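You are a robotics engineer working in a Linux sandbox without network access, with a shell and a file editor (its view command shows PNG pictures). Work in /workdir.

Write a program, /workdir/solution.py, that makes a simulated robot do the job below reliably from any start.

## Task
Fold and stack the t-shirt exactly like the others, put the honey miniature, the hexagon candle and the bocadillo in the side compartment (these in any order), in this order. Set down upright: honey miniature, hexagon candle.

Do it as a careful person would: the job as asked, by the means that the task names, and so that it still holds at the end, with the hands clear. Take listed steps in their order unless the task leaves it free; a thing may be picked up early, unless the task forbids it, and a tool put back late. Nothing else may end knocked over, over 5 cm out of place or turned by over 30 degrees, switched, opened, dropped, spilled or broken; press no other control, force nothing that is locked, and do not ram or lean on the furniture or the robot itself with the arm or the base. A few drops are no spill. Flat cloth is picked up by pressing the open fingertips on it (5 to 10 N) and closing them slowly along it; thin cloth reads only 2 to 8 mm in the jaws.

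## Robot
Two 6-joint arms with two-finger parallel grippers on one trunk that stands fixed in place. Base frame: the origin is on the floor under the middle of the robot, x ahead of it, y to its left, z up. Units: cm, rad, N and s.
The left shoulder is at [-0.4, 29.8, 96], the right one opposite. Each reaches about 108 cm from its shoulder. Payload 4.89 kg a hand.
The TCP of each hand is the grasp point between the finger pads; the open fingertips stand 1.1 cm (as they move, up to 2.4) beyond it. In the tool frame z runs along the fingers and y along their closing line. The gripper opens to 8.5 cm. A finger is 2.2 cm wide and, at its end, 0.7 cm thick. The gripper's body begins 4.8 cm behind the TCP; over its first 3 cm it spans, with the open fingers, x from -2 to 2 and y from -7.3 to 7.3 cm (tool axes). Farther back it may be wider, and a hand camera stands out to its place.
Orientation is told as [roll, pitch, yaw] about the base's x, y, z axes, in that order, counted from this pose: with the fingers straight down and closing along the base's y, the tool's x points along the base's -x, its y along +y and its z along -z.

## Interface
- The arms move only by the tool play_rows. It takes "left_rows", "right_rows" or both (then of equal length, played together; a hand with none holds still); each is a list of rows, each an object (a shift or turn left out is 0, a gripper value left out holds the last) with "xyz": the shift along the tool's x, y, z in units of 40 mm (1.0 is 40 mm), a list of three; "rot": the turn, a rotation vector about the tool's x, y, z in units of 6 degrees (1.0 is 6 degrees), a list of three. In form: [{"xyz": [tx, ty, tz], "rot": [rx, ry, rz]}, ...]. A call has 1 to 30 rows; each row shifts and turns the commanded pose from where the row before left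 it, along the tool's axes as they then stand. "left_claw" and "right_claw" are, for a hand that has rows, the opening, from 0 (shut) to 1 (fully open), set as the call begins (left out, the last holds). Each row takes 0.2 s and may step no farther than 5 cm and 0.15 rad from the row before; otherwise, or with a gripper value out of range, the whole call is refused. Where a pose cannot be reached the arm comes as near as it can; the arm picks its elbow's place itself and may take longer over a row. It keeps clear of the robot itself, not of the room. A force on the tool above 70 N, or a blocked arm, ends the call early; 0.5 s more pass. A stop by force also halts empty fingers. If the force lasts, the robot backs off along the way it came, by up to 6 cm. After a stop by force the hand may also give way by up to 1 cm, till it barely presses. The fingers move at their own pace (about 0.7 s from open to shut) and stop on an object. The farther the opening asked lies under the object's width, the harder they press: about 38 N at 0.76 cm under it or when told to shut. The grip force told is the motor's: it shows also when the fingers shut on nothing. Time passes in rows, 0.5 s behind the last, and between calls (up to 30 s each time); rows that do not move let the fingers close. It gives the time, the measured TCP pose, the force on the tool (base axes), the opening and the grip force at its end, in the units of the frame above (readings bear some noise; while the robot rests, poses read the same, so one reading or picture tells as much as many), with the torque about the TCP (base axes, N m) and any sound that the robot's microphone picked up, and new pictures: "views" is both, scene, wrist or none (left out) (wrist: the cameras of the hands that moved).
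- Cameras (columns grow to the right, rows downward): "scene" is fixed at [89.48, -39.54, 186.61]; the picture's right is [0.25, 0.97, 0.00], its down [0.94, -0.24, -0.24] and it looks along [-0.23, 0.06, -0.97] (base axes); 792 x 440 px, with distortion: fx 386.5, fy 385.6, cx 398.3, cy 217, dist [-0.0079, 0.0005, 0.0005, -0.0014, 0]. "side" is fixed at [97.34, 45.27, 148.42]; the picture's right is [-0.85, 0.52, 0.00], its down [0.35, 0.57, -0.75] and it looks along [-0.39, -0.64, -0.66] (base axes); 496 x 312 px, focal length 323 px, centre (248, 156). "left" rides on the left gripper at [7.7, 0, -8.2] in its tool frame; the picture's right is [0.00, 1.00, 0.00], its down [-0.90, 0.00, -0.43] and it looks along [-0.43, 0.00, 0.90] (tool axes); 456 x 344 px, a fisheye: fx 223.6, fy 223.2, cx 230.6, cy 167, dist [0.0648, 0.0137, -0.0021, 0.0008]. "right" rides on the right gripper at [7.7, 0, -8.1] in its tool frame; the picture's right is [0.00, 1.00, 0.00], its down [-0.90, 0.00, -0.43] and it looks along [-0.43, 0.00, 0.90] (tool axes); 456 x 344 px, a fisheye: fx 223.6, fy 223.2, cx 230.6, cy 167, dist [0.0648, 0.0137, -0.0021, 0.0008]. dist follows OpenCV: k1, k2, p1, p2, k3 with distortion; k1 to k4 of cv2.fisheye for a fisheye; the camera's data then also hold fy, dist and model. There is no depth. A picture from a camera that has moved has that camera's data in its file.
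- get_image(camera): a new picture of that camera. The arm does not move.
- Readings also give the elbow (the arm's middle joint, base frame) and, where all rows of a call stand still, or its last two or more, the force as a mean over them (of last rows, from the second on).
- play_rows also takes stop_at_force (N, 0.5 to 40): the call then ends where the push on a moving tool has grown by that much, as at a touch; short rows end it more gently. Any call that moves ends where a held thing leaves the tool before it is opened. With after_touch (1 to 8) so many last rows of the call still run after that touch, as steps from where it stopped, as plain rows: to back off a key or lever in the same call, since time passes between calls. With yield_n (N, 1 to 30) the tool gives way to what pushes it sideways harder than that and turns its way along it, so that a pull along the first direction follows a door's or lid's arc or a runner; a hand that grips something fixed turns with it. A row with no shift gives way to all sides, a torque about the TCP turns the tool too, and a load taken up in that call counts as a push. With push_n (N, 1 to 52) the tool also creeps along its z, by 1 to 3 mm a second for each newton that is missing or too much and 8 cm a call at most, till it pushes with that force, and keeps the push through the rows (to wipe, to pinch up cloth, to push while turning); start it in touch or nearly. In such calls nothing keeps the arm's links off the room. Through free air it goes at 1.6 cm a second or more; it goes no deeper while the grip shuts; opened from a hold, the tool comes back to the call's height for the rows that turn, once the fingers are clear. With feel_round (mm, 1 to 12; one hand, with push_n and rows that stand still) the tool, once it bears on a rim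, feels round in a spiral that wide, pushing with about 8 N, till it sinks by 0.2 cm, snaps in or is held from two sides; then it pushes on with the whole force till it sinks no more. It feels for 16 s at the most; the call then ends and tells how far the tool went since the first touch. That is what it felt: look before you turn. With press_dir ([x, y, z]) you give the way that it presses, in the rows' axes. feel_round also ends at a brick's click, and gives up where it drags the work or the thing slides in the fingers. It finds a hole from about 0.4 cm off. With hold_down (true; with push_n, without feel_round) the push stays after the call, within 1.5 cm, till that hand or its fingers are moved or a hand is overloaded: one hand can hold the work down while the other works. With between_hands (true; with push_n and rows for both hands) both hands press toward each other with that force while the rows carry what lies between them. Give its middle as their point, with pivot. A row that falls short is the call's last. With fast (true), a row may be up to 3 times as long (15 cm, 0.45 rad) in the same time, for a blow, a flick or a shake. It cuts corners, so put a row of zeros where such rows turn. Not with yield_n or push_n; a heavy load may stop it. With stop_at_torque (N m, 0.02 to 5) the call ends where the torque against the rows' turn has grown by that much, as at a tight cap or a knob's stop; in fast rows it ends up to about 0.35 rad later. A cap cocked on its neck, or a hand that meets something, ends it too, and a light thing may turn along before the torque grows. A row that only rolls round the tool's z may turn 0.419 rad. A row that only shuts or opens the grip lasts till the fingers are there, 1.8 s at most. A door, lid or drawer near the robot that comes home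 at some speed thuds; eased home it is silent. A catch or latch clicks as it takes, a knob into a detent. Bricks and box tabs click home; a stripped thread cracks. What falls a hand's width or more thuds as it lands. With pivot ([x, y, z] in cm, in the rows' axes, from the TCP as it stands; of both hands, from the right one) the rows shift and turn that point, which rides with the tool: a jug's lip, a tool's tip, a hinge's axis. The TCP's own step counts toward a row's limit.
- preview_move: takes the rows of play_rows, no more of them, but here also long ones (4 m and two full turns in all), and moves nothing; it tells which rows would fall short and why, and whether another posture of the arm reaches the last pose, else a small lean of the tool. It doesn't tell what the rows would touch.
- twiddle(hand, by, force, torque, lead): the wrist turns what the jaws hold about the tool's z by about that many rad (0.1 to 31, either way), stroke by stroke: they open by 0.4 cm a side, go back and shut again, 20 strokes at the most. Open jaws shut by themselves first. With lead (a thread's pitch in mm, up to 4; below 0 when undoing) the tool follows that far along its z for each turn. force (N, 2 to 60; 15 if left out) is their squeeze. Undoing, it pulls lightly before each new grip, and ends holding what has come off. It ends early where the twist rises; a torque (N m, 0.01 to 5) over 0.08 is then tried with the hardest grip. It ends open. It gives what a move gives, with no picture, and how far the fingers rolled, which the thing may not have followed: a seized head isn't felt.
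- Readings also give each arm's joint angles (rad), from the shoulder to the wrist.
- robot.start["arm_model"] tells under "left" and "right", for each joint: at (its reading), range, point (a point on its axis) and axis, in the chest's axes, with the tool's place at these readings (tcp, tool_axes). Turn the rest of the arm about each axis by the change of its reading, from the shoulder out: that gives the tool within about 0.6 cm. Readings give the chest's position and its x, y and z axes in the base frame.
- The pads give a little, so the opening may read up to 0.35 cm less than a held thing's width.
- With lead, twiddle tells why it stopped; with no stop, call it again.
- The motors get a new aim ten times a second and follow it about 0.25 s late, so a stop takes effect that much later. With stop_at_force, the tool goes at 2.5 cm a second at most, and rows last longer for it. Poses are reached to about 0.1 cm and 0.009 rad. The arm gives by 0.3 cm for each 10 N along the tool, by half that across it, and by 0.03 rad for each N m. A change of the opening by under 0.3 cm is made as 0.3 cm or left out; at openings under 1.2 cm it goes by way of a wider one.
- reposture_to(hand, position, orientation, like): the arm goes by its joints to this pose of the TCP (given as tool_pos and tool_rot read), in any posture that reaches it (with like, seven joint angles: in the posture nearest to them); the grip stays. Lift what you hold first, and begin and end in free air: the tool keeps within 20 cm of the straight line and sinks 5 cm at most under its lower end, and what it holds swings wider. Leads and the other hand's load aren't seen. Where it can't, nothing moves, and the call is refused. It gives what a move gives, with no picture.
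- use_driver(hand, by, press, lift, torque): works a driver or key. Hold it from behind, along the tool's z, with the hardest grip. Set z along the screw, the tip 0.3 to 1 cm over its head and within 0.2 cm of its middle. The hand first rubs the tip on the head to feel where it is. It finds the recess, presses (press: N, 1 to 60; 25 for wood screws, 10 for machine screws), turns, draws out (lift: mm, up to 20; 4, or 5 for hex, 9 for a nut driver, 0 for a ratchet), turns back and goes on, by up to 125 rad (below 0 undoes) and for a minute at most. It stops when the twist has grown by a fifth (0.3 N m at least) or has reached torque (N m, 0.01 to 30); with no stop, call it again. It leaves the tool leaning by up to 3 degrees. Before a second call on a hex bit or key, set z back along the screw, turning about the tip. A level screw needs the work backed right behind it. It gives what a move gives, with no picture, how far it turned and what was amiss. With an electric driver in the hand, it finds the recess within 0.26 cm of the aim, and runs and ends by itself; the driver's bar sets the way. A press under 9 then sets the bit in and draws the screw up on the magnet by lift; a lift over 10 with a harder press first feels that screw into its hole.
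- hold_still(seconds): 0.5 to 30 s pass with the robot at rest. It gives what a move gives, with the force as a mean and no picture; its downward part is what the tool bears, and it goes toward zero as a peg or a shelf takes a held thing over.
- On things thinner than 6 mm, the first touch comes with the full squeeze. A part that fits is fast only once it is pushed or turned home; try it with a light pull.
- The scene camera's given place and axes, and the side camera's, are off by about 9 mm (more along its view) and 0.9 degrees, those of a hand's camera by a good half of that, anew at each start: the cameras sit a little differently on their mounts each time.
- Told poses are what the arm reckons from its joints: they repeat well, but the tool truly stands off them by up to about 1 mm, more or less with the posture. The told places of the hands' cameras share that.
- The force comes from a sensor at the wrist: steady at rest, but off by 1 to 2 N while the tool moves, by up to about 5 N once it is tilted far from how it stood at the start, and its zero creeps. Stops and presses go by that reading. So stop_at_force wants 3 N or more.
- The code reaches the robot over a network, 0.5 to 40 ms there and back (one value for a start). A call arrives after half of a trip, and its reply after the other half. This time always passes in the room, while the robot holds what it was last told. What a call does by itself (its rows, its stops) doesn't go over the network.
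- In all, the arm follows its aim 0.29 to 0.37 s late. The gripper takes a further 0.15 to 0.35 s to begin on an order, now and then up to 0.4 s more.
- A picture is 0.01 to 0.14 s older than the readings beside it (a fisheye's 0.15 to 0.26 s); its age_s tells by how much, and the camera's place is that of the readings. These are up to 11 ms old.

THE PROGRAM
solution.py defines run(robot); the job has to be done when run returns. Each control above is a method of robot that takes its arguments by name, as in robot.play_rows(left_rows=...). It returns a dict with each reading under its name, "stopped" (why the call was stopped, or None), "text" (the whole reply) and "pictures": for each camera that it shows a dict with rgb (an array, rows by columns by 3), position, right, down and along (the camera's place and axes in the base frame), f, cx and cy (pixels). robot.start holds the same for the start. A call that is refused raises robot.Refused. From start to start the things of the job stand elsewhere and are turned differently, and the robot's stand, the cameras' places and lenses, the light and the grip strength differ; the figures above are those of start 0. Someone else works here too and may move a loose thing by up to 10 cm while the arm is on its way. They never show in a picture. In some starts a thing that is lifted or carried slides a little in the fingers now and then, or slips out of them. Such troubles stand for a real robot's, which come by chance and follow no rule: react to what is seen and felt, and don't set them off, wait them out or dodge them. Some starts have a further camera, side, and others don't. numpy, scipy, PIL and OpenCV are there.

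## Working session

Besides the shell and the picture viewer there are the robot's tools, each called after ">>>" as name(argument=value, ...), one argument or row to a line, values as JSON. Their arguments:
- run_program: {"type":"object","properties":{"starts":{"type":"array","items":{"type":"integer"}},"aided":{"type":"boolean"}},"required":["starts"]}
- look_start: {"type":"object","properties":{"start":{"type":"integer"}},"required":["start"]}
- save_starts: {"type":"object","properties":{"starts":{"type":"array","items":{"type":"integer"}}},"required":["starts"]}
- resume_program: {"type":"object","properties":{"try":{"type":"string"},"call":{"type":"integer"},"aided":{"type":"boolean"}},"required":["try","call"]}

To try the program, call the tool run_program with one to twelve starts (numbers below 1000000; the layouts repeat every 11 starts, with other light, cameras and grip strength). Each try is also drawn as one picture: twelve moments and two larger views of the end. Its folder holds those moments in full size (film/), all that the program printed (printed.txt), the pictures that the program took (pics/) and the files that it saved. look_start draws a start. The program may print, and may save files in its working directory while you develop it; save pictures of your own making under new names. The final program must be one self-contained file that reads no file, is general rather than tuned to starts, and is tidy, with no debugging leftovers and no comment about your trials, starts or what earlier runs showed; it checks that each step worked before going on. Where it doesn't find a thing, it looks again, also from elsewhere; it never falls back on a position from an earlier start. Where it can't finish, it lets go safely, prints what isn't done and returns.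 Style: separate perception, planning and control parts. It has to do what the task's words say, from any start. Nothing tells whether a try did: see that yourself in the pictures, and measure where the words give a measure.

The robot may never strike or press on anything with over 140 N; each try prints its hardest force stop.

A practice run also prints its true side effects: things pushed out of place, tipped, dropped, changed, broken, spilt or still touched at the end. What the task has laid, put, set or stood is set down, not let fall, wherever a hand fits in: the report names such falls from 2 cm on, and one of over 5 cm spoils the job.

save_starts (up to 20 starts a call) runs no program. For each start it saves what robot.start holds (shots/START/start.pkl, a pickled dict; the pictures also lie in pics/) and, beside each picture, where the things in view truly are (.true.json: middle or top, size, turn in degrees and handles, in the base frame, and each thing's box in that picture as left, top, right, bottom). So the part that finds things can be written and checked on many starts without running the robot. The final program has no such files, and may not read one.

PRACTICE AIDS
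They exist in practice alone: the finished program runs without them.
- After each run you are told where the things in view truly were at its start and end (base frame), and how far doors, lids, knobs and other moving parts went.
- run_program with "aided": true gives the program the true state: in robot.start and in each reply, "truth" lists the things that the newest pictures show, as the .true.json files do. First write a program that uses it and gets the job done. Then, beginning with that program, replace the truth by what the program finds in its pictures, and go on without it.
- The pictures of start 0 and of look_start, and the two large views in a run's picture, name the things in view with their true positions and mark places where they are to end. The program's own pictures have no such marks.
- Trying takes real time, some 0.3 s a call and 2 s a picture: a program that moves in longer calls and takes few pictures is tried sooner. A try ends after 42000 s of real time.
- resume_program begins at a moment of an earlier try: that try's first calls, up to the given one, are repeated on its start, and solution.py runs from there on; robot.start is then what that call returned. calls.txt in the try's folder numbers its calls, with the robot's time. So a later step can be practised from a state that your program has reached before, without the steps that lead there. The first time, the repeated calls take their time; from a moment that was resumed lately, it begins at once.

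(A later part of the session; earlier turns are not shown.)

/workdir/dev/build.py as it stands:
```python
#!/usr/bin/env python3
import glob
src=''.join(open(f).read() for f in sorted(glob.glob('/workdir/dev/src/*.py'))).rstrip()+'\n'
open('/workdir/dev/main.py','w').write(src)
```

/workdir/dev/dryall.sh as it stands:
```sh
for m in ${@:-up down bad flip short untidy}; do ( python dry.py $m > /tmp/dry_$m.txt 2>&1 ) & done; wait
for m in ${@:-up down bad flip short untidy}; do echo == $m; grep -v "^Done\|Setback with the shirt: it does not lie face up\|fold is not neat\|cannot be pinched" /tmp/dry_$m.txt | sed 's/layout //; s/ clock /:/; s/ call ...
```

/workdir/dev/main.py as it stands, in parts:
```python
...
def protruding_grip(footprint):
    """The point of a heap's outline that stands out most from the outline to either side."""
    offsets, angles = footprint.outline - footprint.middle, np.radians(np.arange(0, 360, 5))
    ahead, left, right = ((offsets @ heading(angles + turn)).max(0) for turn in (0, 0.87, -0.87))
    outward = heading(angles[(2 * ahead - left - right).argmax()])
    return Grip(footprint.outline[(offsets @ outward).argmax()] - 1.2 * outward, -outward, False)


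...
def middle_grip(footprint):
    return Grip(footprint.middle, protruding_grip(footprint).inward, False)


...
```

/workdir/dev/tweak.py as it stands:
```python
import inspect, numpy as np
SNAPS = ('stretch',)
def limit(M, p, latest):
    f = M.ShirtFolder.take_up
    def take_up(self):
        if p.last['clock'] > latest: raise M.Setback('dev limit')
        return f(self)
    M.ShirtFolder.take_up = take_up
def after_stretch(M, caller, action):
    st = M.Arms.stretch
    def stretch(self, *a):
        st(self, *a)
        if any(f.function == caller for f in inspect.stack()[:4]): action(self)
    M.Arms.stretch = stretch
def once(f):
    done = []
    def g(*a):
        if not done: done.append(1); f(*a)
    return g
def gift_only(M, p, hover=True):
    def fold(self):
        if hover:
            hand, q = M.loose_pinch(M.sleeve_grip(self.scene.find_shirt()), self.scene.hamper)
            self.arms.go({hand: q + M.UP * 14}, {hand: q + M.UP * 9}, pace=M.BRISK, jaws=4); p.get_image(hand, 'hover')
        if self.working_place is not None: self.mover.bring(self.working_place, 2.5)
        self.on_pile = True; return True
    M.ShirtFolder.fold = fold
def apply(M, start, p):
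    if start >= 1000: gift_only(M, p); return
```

```bash
cd /workdir; ls runs; ls runs/015*; cut -c1-230 runs/015*/*330*/log.txt | grep -v '^#[0-9]* \[[0-9a-z ]*\]      ' | head -120; cat dev/rep.py dev/lay.py; nproc; free -g
```

```text
002_start1
003_start0
004_start0
004_start2
004_start4
004_start9
005_start101
005_start112
005_start123
005_start13
005_start2
005_start24
005_start35
005_start46
005_start57
005_start68
005_start79
005_start90
006_start57
007_start68
008_start13
008_start14
008_start15
008_start2
008_start24
008_start3
008_start35
008_start4
008_start46
008_start5
008_start57
008_start6
009_start0
009_start1
009_start10
009_start14
009_start15
009_start3
009_start4
009_start5
009_start6
009_start7
009_start8
009_start9
010_start0
010_start1
010_start12
010_start14
010_start15
010_start16
010_start17
010_start3
010_start4
010_start5
010_start6
010_start9
011_start0
011_start1
011_start10
011_start14
011_start20
011_start3
011_start4
011_start5
011_start6
011_start7
011_start8
011_start9
012_start22
012_start23
012_start25
012_start26
012_start27
012_start28
012_start29
012_start30
012_start31
012_start32
012_start33
012_start38
013_start134
013_start145
013_start44
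013_start45
013_start47
013_start48
013_start49
013_start50
013_start51
013_start52
013_start53
013_start54
014_start220
014_start221
014_start222
014_start223
014_start224
014_start225
014_start226
014_start227
014_start228
014_start229
014_start230
014_start233
015_start330
015_start331
015_start332
015_start333
015_start334
015_start335
015_start336
015_start337
015_start338
015_start339
015_start340
015_start343
016_start1001
016_start1002
016_start1003
016_start1004
016_start1005
016_start1006
016_start1007
016_start1008
016_start1009
016_start1010
016_start1011
016_start1012
runs/015_start330:
000overlooks_scene.pkl
001overlooks_right.pkl
002overlooks_left.pkl
003overlooks_side.pkl
004measure_pile_right.pkl
005measure_pile_right.pkl
006measure_pile_right.pkl
007measure_pile_right.pkl
008measure_pile_right.pkl
009measure_pile_right.pkl
010measure_pile_right.pkl
011measure_pile_right.pkl
012measure_pile_left.pkl
013measure_pile_left.pkl
014measure_pile_left.pkl
015measure_pile_left.pkl
016measure_pile_left.pkl
017measure_pile_left.pkl
018measure_pile_left.pkl
019measure_pile_left.pkl
020find_gifts_right.pkl
021find_gifts_right.pkl
022find_gifts_right.pkl
023overlooks_scene.pkl
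024overlooks_right.pkl
025overlooks_left.pkl
026overlooks_side.pkl
027find_shirt_right.pkl
028find_shirt_right.pkl
029after_take_up_scene.pkl
030after_take_up_side.pkl
031catch_lowest_left.pkl
032catch_lowest_left.pkl
033catch_lowest_left.pkl
034catch_lowest_left.pkl
035stretch_lay_out_scene.pkl
036stretch_lay_out_side.pkl
037lay_out_right.pkl
038stretch_lay_double_scene.pkl
039stretch_lay_double_side.pkl
040after_lay_double_scene.pkl
041after_lay_double_side.pkl
042fold_sides_right.pkl
043fold_sides_right.pkl
044hang_left.pkl
045hang_right.pkl
046stretch_fold_sides_scene.pkl
047stretch_fold_sides_side.pkl
048is_neat_right.pkl
049pack_right.pkl
050find_gifts_right.pkl
051find_gifts_right.pkl
052find_gifts_right.pkl
053inspect_right.pkl
054pack_right.pkl
055find_gifts_right.pkl
056find_gifts_right.pkl
057find_gifts_right.pkl
058inspect_right.pkl
059inspect_right.pkl
060inspect_right.pkl
061inspect_right.pkl
062inspect_right.pkl
063inspect_right.pkl
064end_scene.pkl
065end_side.pkl
calls.txt
film
film.png
log.txt
pics
printed.txt
solution.py

runs/015_start331:
000overlooks_scene.pkl
001overlooks_right.pkl
002overlooks_left.pkl
003overlooks_side.pkl
004measure_pile_right.pkl
005measure_pile_right.pkl
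006measure_pile_right.pkl
007measure_pile_right.pkl
008measure_pile_right.pkl
009measure_pile_right.pkl
010measure_pile_right.pkl
011measure_pile_right.pkl
012measure_pile_left.pkl
013measure_pile_left.pkl
014measure_pile_left.pkl
015measure_pile_left.pkl
016measure_pile_left.pkl
017measure_pile_left.pkl
018measure_pile_left.pkl
019measure_pile_left.pkl
020find_gifts_right.pkl
021find_gifts_right.pkl
022find_gifts_right.pkl
023overlooks_scene.pkl
024overlooks_right.pkl
025overlooks_left.pkl
026overlooks_side.pkl
027find_shirt_right.pkl
028find_shirt_right.pkl
029after_take_up_scene.pkl
030after_take_up_side.pkl
031catch_lowest_left.pkl
032catch_lowest_left.pkl
033catch_lowest_left.pkl
034catch_lowest_left.pkl
035stretch_lay_out_scene.pkl
036stretch_lay_out_side.pkl
037lay_out_right.pkl
038stretch_lay_double_scene.pkl
039stretch_lay_double_side.pkl
040after_lay_double_scene.pkl
041after_lay_double_side.pkl
042fold_sides_right.pkl
043end_scene.pkl
044end_side.pkl
calls.txt
film
film.png
log.txt
pics
printed.txt
solution.py

runs/015_start332:
000overlooks_scene.pkl
001overlooks_right.pkl
002overlooks_left.pkl
003overlooks_side.pkl
004measure_pile_left.pkl
005measure_pile_left.pkl
006measure_pile_left.pkl
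007measure_pile_left.pkl
008measure_pile_left.pkl
009measure_pile_left.pkl
010measure_pile_left.pkl
011measure_pile_left.pkl
012measure_pile_right.pkl
013measure_pile_right.pkl
014measure_pile_right.pkl
015measure_pile_right.pkl
016measure_pile_right.pkl
017measure_pile_right.pkl
018measure_pile_right.pkl
019measure_pile_right.pkl
020find_gifts_left.pkl
021find_gifts_left.pkl
022find_gifts_left.pkl
023overlooks_scene.pkl
024overlooks_right.pkl
025overlooks_left.pkl
026overlooks_side.pkl
027find_shirt_right.pkl
028find_shirt_right.pkl
029after_take_up_scene.pkl
030after_take_up_side.pkl
031after_slide_scene.pkl
032after_slide_side.pkl
033bring_left.pkl
034catch_lowest_left.pkl
035catch_lowest_left.pkl
036catch_lowest_left.pkl
037catch_lowest_left.pkl
038stretch_lay_out_scene.pkl
039stretch_lay_out_side.pkl
040lay_out_right.pkl
041lay_out_right.pkl
042after_slide_scene.pkl
043after_slide_side.pkl
044bring_left.pkl
045end_scene.pkl
046end_side.pkl
calls.txt
film
film.png
log.txt
pics
printed.txt
solution.py

runs/015_start333:
000overlooks_scene.pkl
001overlooks_right.pkl
002overlooks_left.pkl
003overlooks_side.pkl
004measure_pile_right.pkl
005measure_pile_right.pkl
006measure_pile_right.pkl
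007measure_pile_right.pkl
008measure_pile_right.pkl
009measure_pile_right.pkl
010measure_pile_right.pkl
011measure_pile_right.pkl
012measure_pile_left.pkl
013measure_pile_left.pkl
014measure_pile_left.pkl
015measure_pile_left.pkl
016measure_pile_left.pkl
017measure_pile_left.pkl
018measure_pile_left.pkl
019measure_pile_left.pkl
020find_gifts_right.pkl
021find_gifts_right.pkl
022find_gifts_right.pkl
023overlooks_scene.pkl
024overlooks_right.pkl
025overlooks_left.pkl
026overlooks_side.pkl
027find_shirt_right.pkl
028find_shirt_right.pkl
029after_take_up_scene.pkl
030after_take_up_side.pkl
031catch_lowest_left.pkl
032catch_lowest_left.pkl
033catch_lowest_left.pkl
034catch_lowest_left.pkl
035catch_lowest_left.pkl
036catch_lowest_left.pkl
037catch_lowest_left.pkl
038catch_lowest_left.pkl
039catch_lowest_left.pkl
040catch_lowest_left.pkl
041catch_lowest_left.pkl
042catch_lowest_left.pkl
043end_scene.pkl
044end_side.pkl
calls.txt
film
film.png
log.txt
pics
printed.txt
solution.py

runs/015_start334:
000overlooks_scene.pkl
001overlooks_right.pkl
002overlooks_left.pkl
003overlooks_side.pkl
004measure_pile_right.pkl
005measure_pile_right.pkl
006measure_pile_right.pkl
007measure_pile_right.pkl
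008measure_pile_right.pkl
009measure_pile_right.pkl
010measure_pile_right.pkl
011measure_pile_right.pkl
012measure_pile_left.pkl
013measure_pile_left.pkl
014measure_pile_left.pkl
015measure_pile_left.pkl
016measure_pile_left.pkl
017measure_pile_left.pkl
018measure_pile_left.pkl
019measure_pile_left.pkl
020find_gifts_right.pkl
021find_gifts_right.pkl
022find_gifts_right.pkl
023overlooks_scene.pkl
024overlooks_right.pkl
025overlooks_left.pkl
026overlooks_side.pkl
027find_shirt_right.pkl
028find_shirt_right.pkl
029after_take_up_scene.pkl
030after_take_up_side.pkl
031catch_lowest_left.pkl
032catch_lowest_left.pkl
033catch_lowest_left.pkl
034catch_lowest_left.pkl
035stretch_lay_out_scene.pkl
036stretch_lay_out_side.pkl
037lay_out_right.pkl
038stretch_lay_double_scene.pkl
039stretch_lay_double_side.pkl
040after_lay_double_scene.pkl
041after_lay_double_side.pkl
042fold_sides_right.pkl
043end_scene.pkl
044end_side.pkl
calls.txt
film
film.png
log.txt
pics
printed.txt
solution.py

runs/015_start335:
000overlooks_scene.pkl
001overlooks_right.pkl
002overlooks_left.pkl
003overlooks_side.pkl
004measure_pile_right.pkl
005measure_pile_right.pkl
006measure_pile_right.pkl
007measure_pile_right.pkl
008measure_pile_right.pkl
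009measure_pile_right.pkl
010measure_pile_right.pkl
011measure_pile_right.pkl
012measure_pile_left.pkl
013measure_pile_left.pkl
014measure_pile_left.pkl
015measure_pile_left.pkl
016measure_pile_left.pkl
017measure_pile_left.pkl
018measure_pile_left.pkl
019measure_pile_left.pkl
020find_gifts_right.pkl
021find_gifts_right.pkl
022find_gifts_right.pkl
023overlooks_scene.pkl
024overlooks_right.pkl
025overlooks_left.pkl
026overlooks_side.pkl
027find_shirt_right.pkl
028find_shirt_right.pkl
029after_take_up_scene.pkl
030after_take_up_side.pkl
031catch_lowest_left.pkl
032catch_lowest_left.pkl
033catch_lowest_left.pkl
034catch_lowest_left.pkl
035stretch_lay_out_scene.pkl
036stretch_lay_out_side.pkl
037lay_out_right.pkl
038stretch_lay_double_scene.pkl
039stretch_lay_double_side.pkl
040after_lay_double_scene.pkl
041after_lay_double_side.pkl
042fold_sides_right.pkl
043hang_left.pkl
044hang_right.pkl
045stretch_fold_sides_scene.pkl
046stretch_fold_sides_side.pkl
047is_neat_right.pkl
048pack_right.pkl
049find_gifts_right.pkl
050find_gifts_right.pkl
051find_gifts_right.pkl
052inspect_right.pkl
053inspect_right.pkl
054inspect_right.pkl
055inspect_right.pkl
056inspect_right.pkl
057inspect_right.pkl
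058end_scene.pkl
059end_side.pkl
calls.txt
film
film.png
log.txt
pics
printed.txt
solution.py

runs/015_start336:
000overlooks_scene.pkl
001overlooks_right.pkl
002overlooks_left.pkl
003overlooks_side.pkl
004measure_pile_right.pkl
005measure_pile_right.pkl
006measure_pile_right.pkl
007measure_pile_right.pkl
008measure_pile_right.pkl
009measure_pile_right.pkl
010measure_pile_right.pkl
011measure_pile_right.pkl
012measure_pile_left.pkl
013measure_pile_left.pkl
014measure_pile_left.pkl
015measure_pile_left.pkl
016measure_pile_left.pkl
017measure_pile_left.pkl
018measure_pile_left.pkl
019measure_pile_left.pkl
020find_gifts_right.pkl
021find_gifts_right.pkl
022find_gifts_right.pkl
023overlooks_scene.pkl
024overlooks_right.pkl
025overlooks_left.pkl
026overlooks_side.pkl
027find_shirt_right.pkl
028find_shirt_right.pkl
029after_take_up_scene.pkl
030after_take_up_side.pkl
031catch_lowest_left.pkl
032catch_lowest_left.pkl
033catch_lowest_left.pkl
034catch_lowest_left.pkl
035after_change_heights_scene.pkl
036after_change_heights_side.pkl
037catch_lowest_right.pkl
038catch_lowest_right.pkl
039catch_lowest_right.pkl
040catch_lowest_right.pkl
041stretch_lay_out_scene.pkl
042stretch_lay_out_side.pkl
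043lay_out_right.pkl
044stretch_lay_double_scene.pkl
045stretch_lay_double_side.pkl
046after_lay_double_scene.pkl
047after_lay_double_side.pkl
048fold_sides_right.pkl
049hang_left.pkl
050hang_right.pkl
051stretch_fold_sides_scene.pkl
052stretch_fold_sides_side.pkl
053is_neat_right.pkl
054pack_right.pkl
055find_gifts_right.pkl
056find_gifts_right.pkl
057find_gifts_right.pkl
058inspect_right.pkl
059inspect_right.pkl
060inspect_right.pkl
061inspect_right.pkl
062inspect_right.pkl
063inspect_right.pkl
064end_scene.pkl
065end_side.pkl
calls.txt
film
film.png
log.txt
pics
printed.txt
solution.py

runs/015_start337:
000overlooks_scene.pkl
001overlooks_right.pkl
002overlooks_left.pkl
003overlooks_side.pkl
004measure_pile_right.pkl
005measure_pile_right.pkl
006measure_pile_right.pkl
007measure_pile_right.pkl
008measure_pile_right.pkl
009measure_pile_right.pkl
010measure_pile_right.pkl
011measure_pile_right.pkl
012measure_pile_left.pkl
013measure_pile_left.pkl
014measure_pile_left.pkl
015measure_pile_left.pkl
016measure_pile_left.pkl
017measure_pile_left.pkl
018measure_pile_left.pkl
019measure_pile_left.pkl
020find_gifts_right.pkl
021find_gifts_right.pkl
022find_gifts_right.pkl
023overlooks_scene.pkl
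024overlooks_right.pkl
025overlooks_left.pkl
026overlooks_side.pkl
027find_shirt_right.pkl
028find_shirt_right.pkl
029after_take_up_scene.pkl
030after_take_up_side.pkl
031catch_lowest_left.pkl
032catch_lowest_left.pkl
033catch_lowest_left.pkl
034catch_lowest_left.pkl
035stretch_lay_out_scene.pkl
036stretch_lay_out_side.pkl
037lay_out_right.pkl
038lay_out_right.pkl
039end_scene.pkl
040end_side.pkl
calls.txt
film
film.png
log.txt
pics
printed.txt
solution.py

runs/015_start338:
000overlooks_scene.pkl
001overlooks_right.pkl
002overlooks_left.pkl
003overlooks_side.pkl
004measure_pile_right.pkl
005measure_pile_right.pkl
006measure_pile_right.pkl
007measure_pile_right.pkl
008measure_pile_right.pkl
009measure_pile_right.pkl
010measure_pile_right.pkl
011measure_pile_right.pkl
012measure_pile_left.pkl
013measure_pile_left.pkl
014measure_pile_left.pkl
015measure_pile_left.pkl
016measure_pile_left.pkl
017measure_pile_left.pkl
018measure_pile_left.pkl
019measure_pile_left.pkl
020find_gifts_right.pkl
021find_gifts_right.pkl
022find_gifts_right.pkl
023overlooks_scene.pkl
024overlooks_right.pkl
025overlooks_left.pkl
026overlooks_side.pkl
027find_shirt_right.pkl
028find_shirt_right.pkl
029after_take_up_scene.pkl
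030after_take_up_side.pkl
031catch_lowest_left.pkl
032catch_lowest_left.pkl
033catch_lowest_left.pkl
034catch_lowest_left.pkl
035stretch_lay_out_scene.pkl
036stretch_lay_out_side.pkl
037lay_out_right.pkl
038stretch_lay_double_scene.pkl
039stretch_lay_double_side.pkl
040after_lay_double_scene.pkl
041after_lay_double_side.pkl
042fold_sides_right.pkl
043hang_left.pkl
044hang_right.pkl
045stretch_fold_sides_scene.pkl
046stretch_fold_sides_side.pkl
047is_neat_right.pkl
048after_take_up_scene.pkl
049after_take_up_side.pkl
050catch_lowest_left.pkl
051catch_lowest_left.pkl
052catch_lowest_left.pkl
053catch_lowest_left.pkl
054after_change_heights_scene.pkl
055after_change_heights_side.pkl
056catch_lowest_right.pkl
057catch_lowest_right.pkl
058catch_lowest_right.pkl
059catch_lowest_right.pkl
060stretch_lay_out_scene.pkl
061stretch_lay_out_side.pkl
062lay_out_right.pkl
063lay_out_right.pkl
064end_scene.pkl
065end_side.pkl
calls.txt
film
film.png
log.txt
pics
printed.txt
solution.py

runs/015_start339:
000overlooks_scene.pkl
001overlooks_right.pkl
002overlooks_left.pkl
003overlooks_side.pkl
004measure_pile_right.pkl
005measure_pile_right.pkl
006measure_pile_right.pkl
007measure_pile_right.pkl
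008measure_pile_right.pkl
009measure_pile_right.pkl
010measure_pile_right.pkl
011measure_pile_right.pkl
012measure_pile_left.pkl
013measure_pile_left.pkl
014measure_pile_left.pkl
015measure_pile_left.pkl
016measure_pile_left.pkl
017measure_pile_left.pkl
018measure_pile_left.pkl
019measure_pile_left.pkl
020find_gifts_right.pkl
021find_gifts_right.pkl
022find_gifts_right.pkl
023overlooks_scene.pkl
024overlooks_right.pkl
025overlooks_left.pkl
026overlooks_side.pkl
027find_shirt_right.pkl
028find_shirt_right.pkl
029after_take_up_scene.pkl
030after_take_up_side.pkl
031catch_lowest_left.pkl
032catch_lowest_left.pkl
033catch_lowest_left.pkl
034catch_lowest_left.pkl
035stretch_lay_out_scene.pkl
036stretch_lay_out_side.pkl
037lay_out_right.pkl
038stretch_lay_double_scene.pkl
039stretch_lay_double_side.pkl
040after_take_up_scene.pkl
041after_take_up_side.pkl
042catch_lowest_left.pkl
043catch_lowest_left.pkl
044catch_lowest_left.pkl
045catch_lowest_left.pkl
046after_change_heights_scene.pkl
047after_change_heights_side.pkl
048catch_lowest_right.pkl
049catch_lowest_right.pkl
050catch_lowest_right.pkl
051catch_lowest_right.pkl
052stretch_lay_out_scene.pkl
053stretch_lay_out_side.pkl
054lay_out_right.pkl
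055end_scene.pkl
056end_side.pkl
calls.txt
film
film.png
log.txt
pics
printed.txt
solution.py

runs/015_start340:
000overlooks_scene.pkl
001overlooks_right.pkl
002overlooks_left.pkl
003overlooks_side.pkl
004measure_pile_right.pkl
005measure_pile_right.pkl
006measure_pile_right.pkl
007measure_pile_right.pkl
008measure_pile_right.pkl
009measure_pile_right.pkl
010measure_pile_right.pkl
011measure_pile_right.pkl
012measure_pile_left.pkl
013measure_pile_left.pkl
014measure_pile_left.pkl
015measure_pile_left.pkl
016measure_pile_left.pkl
017measure_pile_left.pkl
018measure_pile_left.pkl
019measure_pile_left.pkl
020find_gifts_right.pkl
021find_gifts_right.pkl
022find_gifts_right.pkl
023overlooks_scene.pkl
024overlooks_right.pkl
025overlooks_left.pkl
026overlooks_side.pkl
027find_shirt_right.pkl
028find_shirt_right.pkl
029after_take_up_scene.pkl
030after_take_up_side.pkl
031catch_lowest_left.pkl
032catch_lowest_left.pkl
033catch_lowest_left.pkl
034catch_lowest_left.pkl
035stretch_lay_out_scene.pkl
036stretch_lay_out_side.pkl
037lay_out_right.pkl
038stretch_lay_double_scene.pkl
039stretch_lay_double_side.pkl
040after_lay_double_scene.pkl
041after_lay_double_side.pkl
042fold_sides_right.pkl
043hang_left.pkl
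044hang_right.pkl
045stretch_fold_sides_scene.pkl
046stretch_fold_sides_side.pkl
047after_take_up_scene.pkl
048after_take_up_side.pkl
049catch_lowest_right.pkl
050catch_lowest_right.pkl
051catch_lowest_right.pkl
052catch_lowest_right.pkl
053after_change_heights_scene.pkl
054after_change_heights_side.pkl
055catch_lowest_left.pkl
056catch_lowest_left.pkl
057catch_lowest_left.pkl
058catch_lowest_left.pkl
059stretch_lay_out_scene.pkl
060stretch_lay_out_side.pkl
061lay_out_right.pkl
062end_scene.pkl
063end_side.pkl
calls.txt
film
film.png
log.txt
pics
printed.txt
solution.py

runs/015_start343:
000overlooks_scene.pkl
001overlooks_right.pkl
002overlooks_left.pkl
003overlooks_side.pkl
004measure_pile_left.pkl
005measure_pile_left.pkl
006measure_pile_left.pkl
007measure_pile_left.pkl
008measure_pile_left.pkl
009measure_pile_left.pkl
010measure_pile_left.pkl
011measure_pile_left.pkl
012measure_pile_right.pkl
013measure_pile_right.pkl
014measure_pile_right.pkl
015measure_pile_right.pkl
016measure_pile_right.pkl
017measure_pile_right.pkl
018measure_pile_right.pkl
019measure_pile_right.pkl
020find_gifts_left.pkl
021find_gifts_left.pkl
022find_gifts_left.pkl
023overlooks_scene.pkl
024overlooks_right.pkl
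025overlooks_left.pkl
026overlooks_side.pkl
027find_shirt_right.pkl
028find_shirt_right.pkl
029overlooks_scene.pkl
030overlooks_right.pkl
031overlooks_left.pkl
032overlooks_side.pkl
033find_shirt_right.pkl
034find_shirt_right.pkl
035after_take_up_scene.pkl
036after_take_up_side.pkl
037after_slide_scene.pkl
038after_slide_side.pkl
039bring_left.pkl
040catch_lowest_left.pkl
041catch_lowest_left.pkl
042catch_lowest_left.pkl
043catch_lowest_left.pkl
044after_change_heights_scene.pkl
045after_change_heights_side.pkl
046catch_lowest_right.pkl
047catch_lowest_right.pkl
048catch_lowest_right.pkl
049catch_lowest_right.pkl
050stretch_lay_out_scene.pkl
051stretch_lay_out_side.pkl
052lay_out_right.pkl
053lay_out_right.pkl
054after_slide_scene.pkl
055after_slide_side.pkl
056bring_left.pkl
057end_scene.pkl
058end_side.pkl
calls.txt
film
film.png
log.txt
pics
printed.txt
solution.py
"""rep.py run tags [box] : plan views in the pile frame + truth numbers"""
import sys; from main import *; from data import *
run=sys.argv[1]; tags=sys.argv[2].split(','); cell=float(os.environ.get('CELL',.13)); box=eval(os.environ.get('BOX','(-17,17,-17,17)'))
starts=sys.argv[3:] or sorted((d.split('start')[-1] for d in glob.glob(f'/workdir/runs/{run}_start*')),key=int); ims=[]
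for s in starts:
    for tag in tags:
        for d in load(run,s,tag+'_(left|right)'):
            T=Frame(*d['pile']); cam=Camera(d['pic'],d['error']); im,px=rgbplan(cam,T,box,d['pile_z']+(1.5 if 'neat' in tag else .8),cell); t=truth([d],'yellow t-shirt')
            cv2.polylines(im,[px(T(rectangle(*PILE_HALF)))],True,(255,0,0),1)
            if t:
                c=T.local(np.array(t['corners'])); k=np.array(t['own_corners']+[t['neck']])
                cv2.polylines(im,[px(np.array(t['corners']))],True,(0,0,255),1)
                for i,p in enumerate(k): cv2.putText(im,str(i),tuple(px(p)+[-3,4]),0,.35,(0,0,0),1)
                e=np.linalg.norm(c-np.roll(c,1,0),axis=1)[:2]
                print(s,tag[:6],'x %.1f..%.1f y %.1f..%.1f'%(c[:,0].min(),c[:,0].max(),c[:,1].min(),c[:,1].max()),'size',np.sort(e).round(1),'top %.1f'%(t['top_z']-79.2),'own',*[f'({a:.1f},{b:.1f},{z-79.2:.1f})' for (a,b),z in zip(T.local(k),k[:,2])])
            ims.append(label(im,f'{s} {tag[:6]}'))
save(ims,int(os.environ.get('COLS',6)))
"""lay.py run starts : plan views of lay-outs"""
import sys; from main import *; from data import *
run=sys.argv[1]; ims=[]
for s in sys.argv[2:]:
    last=None
    for d in load(run,s,'lay_out_right'):
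        if last is not None and d['state']['clock']-last<6: continue
        last=d['state']['clock']; cam=Camera(d['pic'],d['error']); t=truth([d],'yellow t-shirt'); k=np.array(t['own_corners']+[t['neck']])
        F=Frame(k[4,:2],np.radians(225)); im,px=rgbplan(cam,F,(-36,36,-48,18),TABLE_Z+.3,.21)
        for i,p in enumerate(k): cv2.putText(im,str(i),tuple(px(p)+[-3,4]),0,.45,(255,0,0),1)
        ims.append(label(im,f'{s} {last:.0f}s'))
save(ims,int(os.environ.get('COLS',5)))
2
               total        used        free      shared  buff/cache   available
Mem:               3           0           3           0           0           3
Swap:              0           0           0cut: 'runs/015*/*330*/log.txt': No such file or directory
```

```bash
cd /workdir; grep -E '\] (<|end|  !!)' runs/015_start330/log.txt | cut -c1-110; for s in 338 339 340; do tail -1 runs/015_start$s/log.txt; done; df -h /workdir | tail -1; du -sh runs
```

```text
#45 [54s r204] < survey True L[ 46.12  17.07 108.35] F[-0.8 -0.8 -0.9] w8.51 R[ 63.62 -33.73 108.44] F[ 0.3 -0
#54 [63s r246] < find_shirt ([ 86.93 -64.69] arr(276, 2)) L[ 43.93  41.95 130.45] F[-0.4  0.5 -0.5] w8.51 R[ 9
#59 [79s r1013] < take_up right L[ 42.59  12.   113.25] F[-2.8  0.8 -4. ] w8.51 R[ 65.74 -20.8  155.79] F[-0.8
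#71 [91s r1612] < _catch_lowest None L[ 73.19 -19.85 107.62] F[-4.   1.3 -4.6] w0.24 R[ 65.75 -20.83 155.74] F
#81 [106s r2246] < lay_out F(111.0,-8.3,223.9) L[ 63.08   5.68 108.43] F[-0.7 -0.1 -1.3] w8.51 R[ 75.05 -36.04
#87 [118s r2691] < take_shoulders ({l:[13.5  38.86] r:[-14.5   38.42]} {l:1.33e-15 r:8.88e-16}) L[ 79.16 -18.3
#97 [133s r3321] < lay_double None L[58.1  -5.61 94.37] F[ 0.4  1.2 -1.6] w2.49 R[ 84.96 -25.07  94.45] F[ 0. 
#126 [175s r5150] < _pat None L[83.38  0.82 89.55] F[-0.7 -0.2 -0.8] w2.97 R[ 73.59 -12.48  89.59] F[ 0.6  1.2
#126 [175s r5150] < fold_sides None L[83.38  0.82 89.55] F[-0.7 -0.2 -0.8] w2.97 R[ 73.59 -12.48  89.59] F[ 0.
#128 [179s r5160] < put_down None L[ 49.49  37.04 108.39] F[-0.6  0.5 -0.8] w8.51 R[ 66.63  -5.9  114.48] F[ 0
#143 [196s r5199]   !! carry stopped in row 7 (right hand): the held thing left the tool; the commanded pose i
#143 [196s r5199] < SETBACK _carry stopped in row 7 (right hand): the held thing left the tool; the commanded 
#162 [219s r5255] < _carry None L[ 34.85  61.86 114.54] F[-0.1  0.1  0.1] w8.51 R[63.42 14.58 91.76] F[ 0.8 -0
#173 [235s r5300] < _carry None L[ 34.87  61.83 114.54] F[-0.2  0.1 -0.5] w8.51 R[58.24  8.07 91.02] F[ 0.6 -0
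#184 [252s r5345] < _carry None L[ 34.86  61.83 114.54] F[-0.4 -0.2  0.3] w8.51 R[53.1   1.63 90.13] F[ 0.6 -0
#189 [256s r5358] end
#177 [260s r6136] end
#137 [186s r4959] end
#163 [232s r6052] end
/dev/vda        252G  5.4G   76G   7% /
3.7G	runs
```

```bash
cd /workdir/dev; cat >> tweak.py <<'E'
    limit(M, p, 190)
    if start in (443, 446):
        sp = M.shoulder_pinches; n = []
        def shoulder_pinches(*a):
            n.append(1); return None if len(n) == 1 else sp(*a)
        M.shoulder_pinches = shoulder_pinches
    if start in (445, 448):
        M.sleeve_grip = lambda f: M.protruding_grip(f)._replace(on_sleeve=True)
    if start == 449:
        M.sleeve_grip = lambda f: M.middle_grip(f)
E
sed -i "s/1.5 if 'neat' in tag/1.5 if 'check' in tag/" rep.py; sed -i "s/lay_out_right/check_lay_right/" lay.py; python build.py; bash dryall.sh 2>&1 | tail -15 | cut -c1-200
```

```text
== down
/workdir/dev/harness.py:22: UserWarning: Gimbal lock detected. Setting third angle to zero since it is not possible to uniquely determine all angles.;  try: s.last = r = s.r.play_rows(**k); s.calls +=

== bad
/workdir/dev/harness.py:22: UserWarning: Gimbal lock detected. Setting third angle to zero since it is not possible to uniquely determine all angles.;  try: s.last = r = s.r.play_rows(**k); s.calls +=

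== flip
/workdir/dev/harness.py:22: UserWarning: Gimbal lock detected. Setting third angle to zero since it is not possible to uniquely determine all angles.;  try: s.last = r = s.r.play_rows(**k); s.calls +=

== short
/workdir/dev/harness.py:22: UserWarning: Gimbal lock detected. Setting third angle to zero since it is not possible to uniquely determine all angles.;  try: s.last = r = s.r.play_rows(**k); s.calls +=

== untidy
/workdir/dev/harness.py:22: UserWarning: Gimbal lock detected. Setting third angle to zero since it is not possible to uniquely determine all angles.;  try: s.last = r = s.r.play_rows(**k); s.calls +=
```

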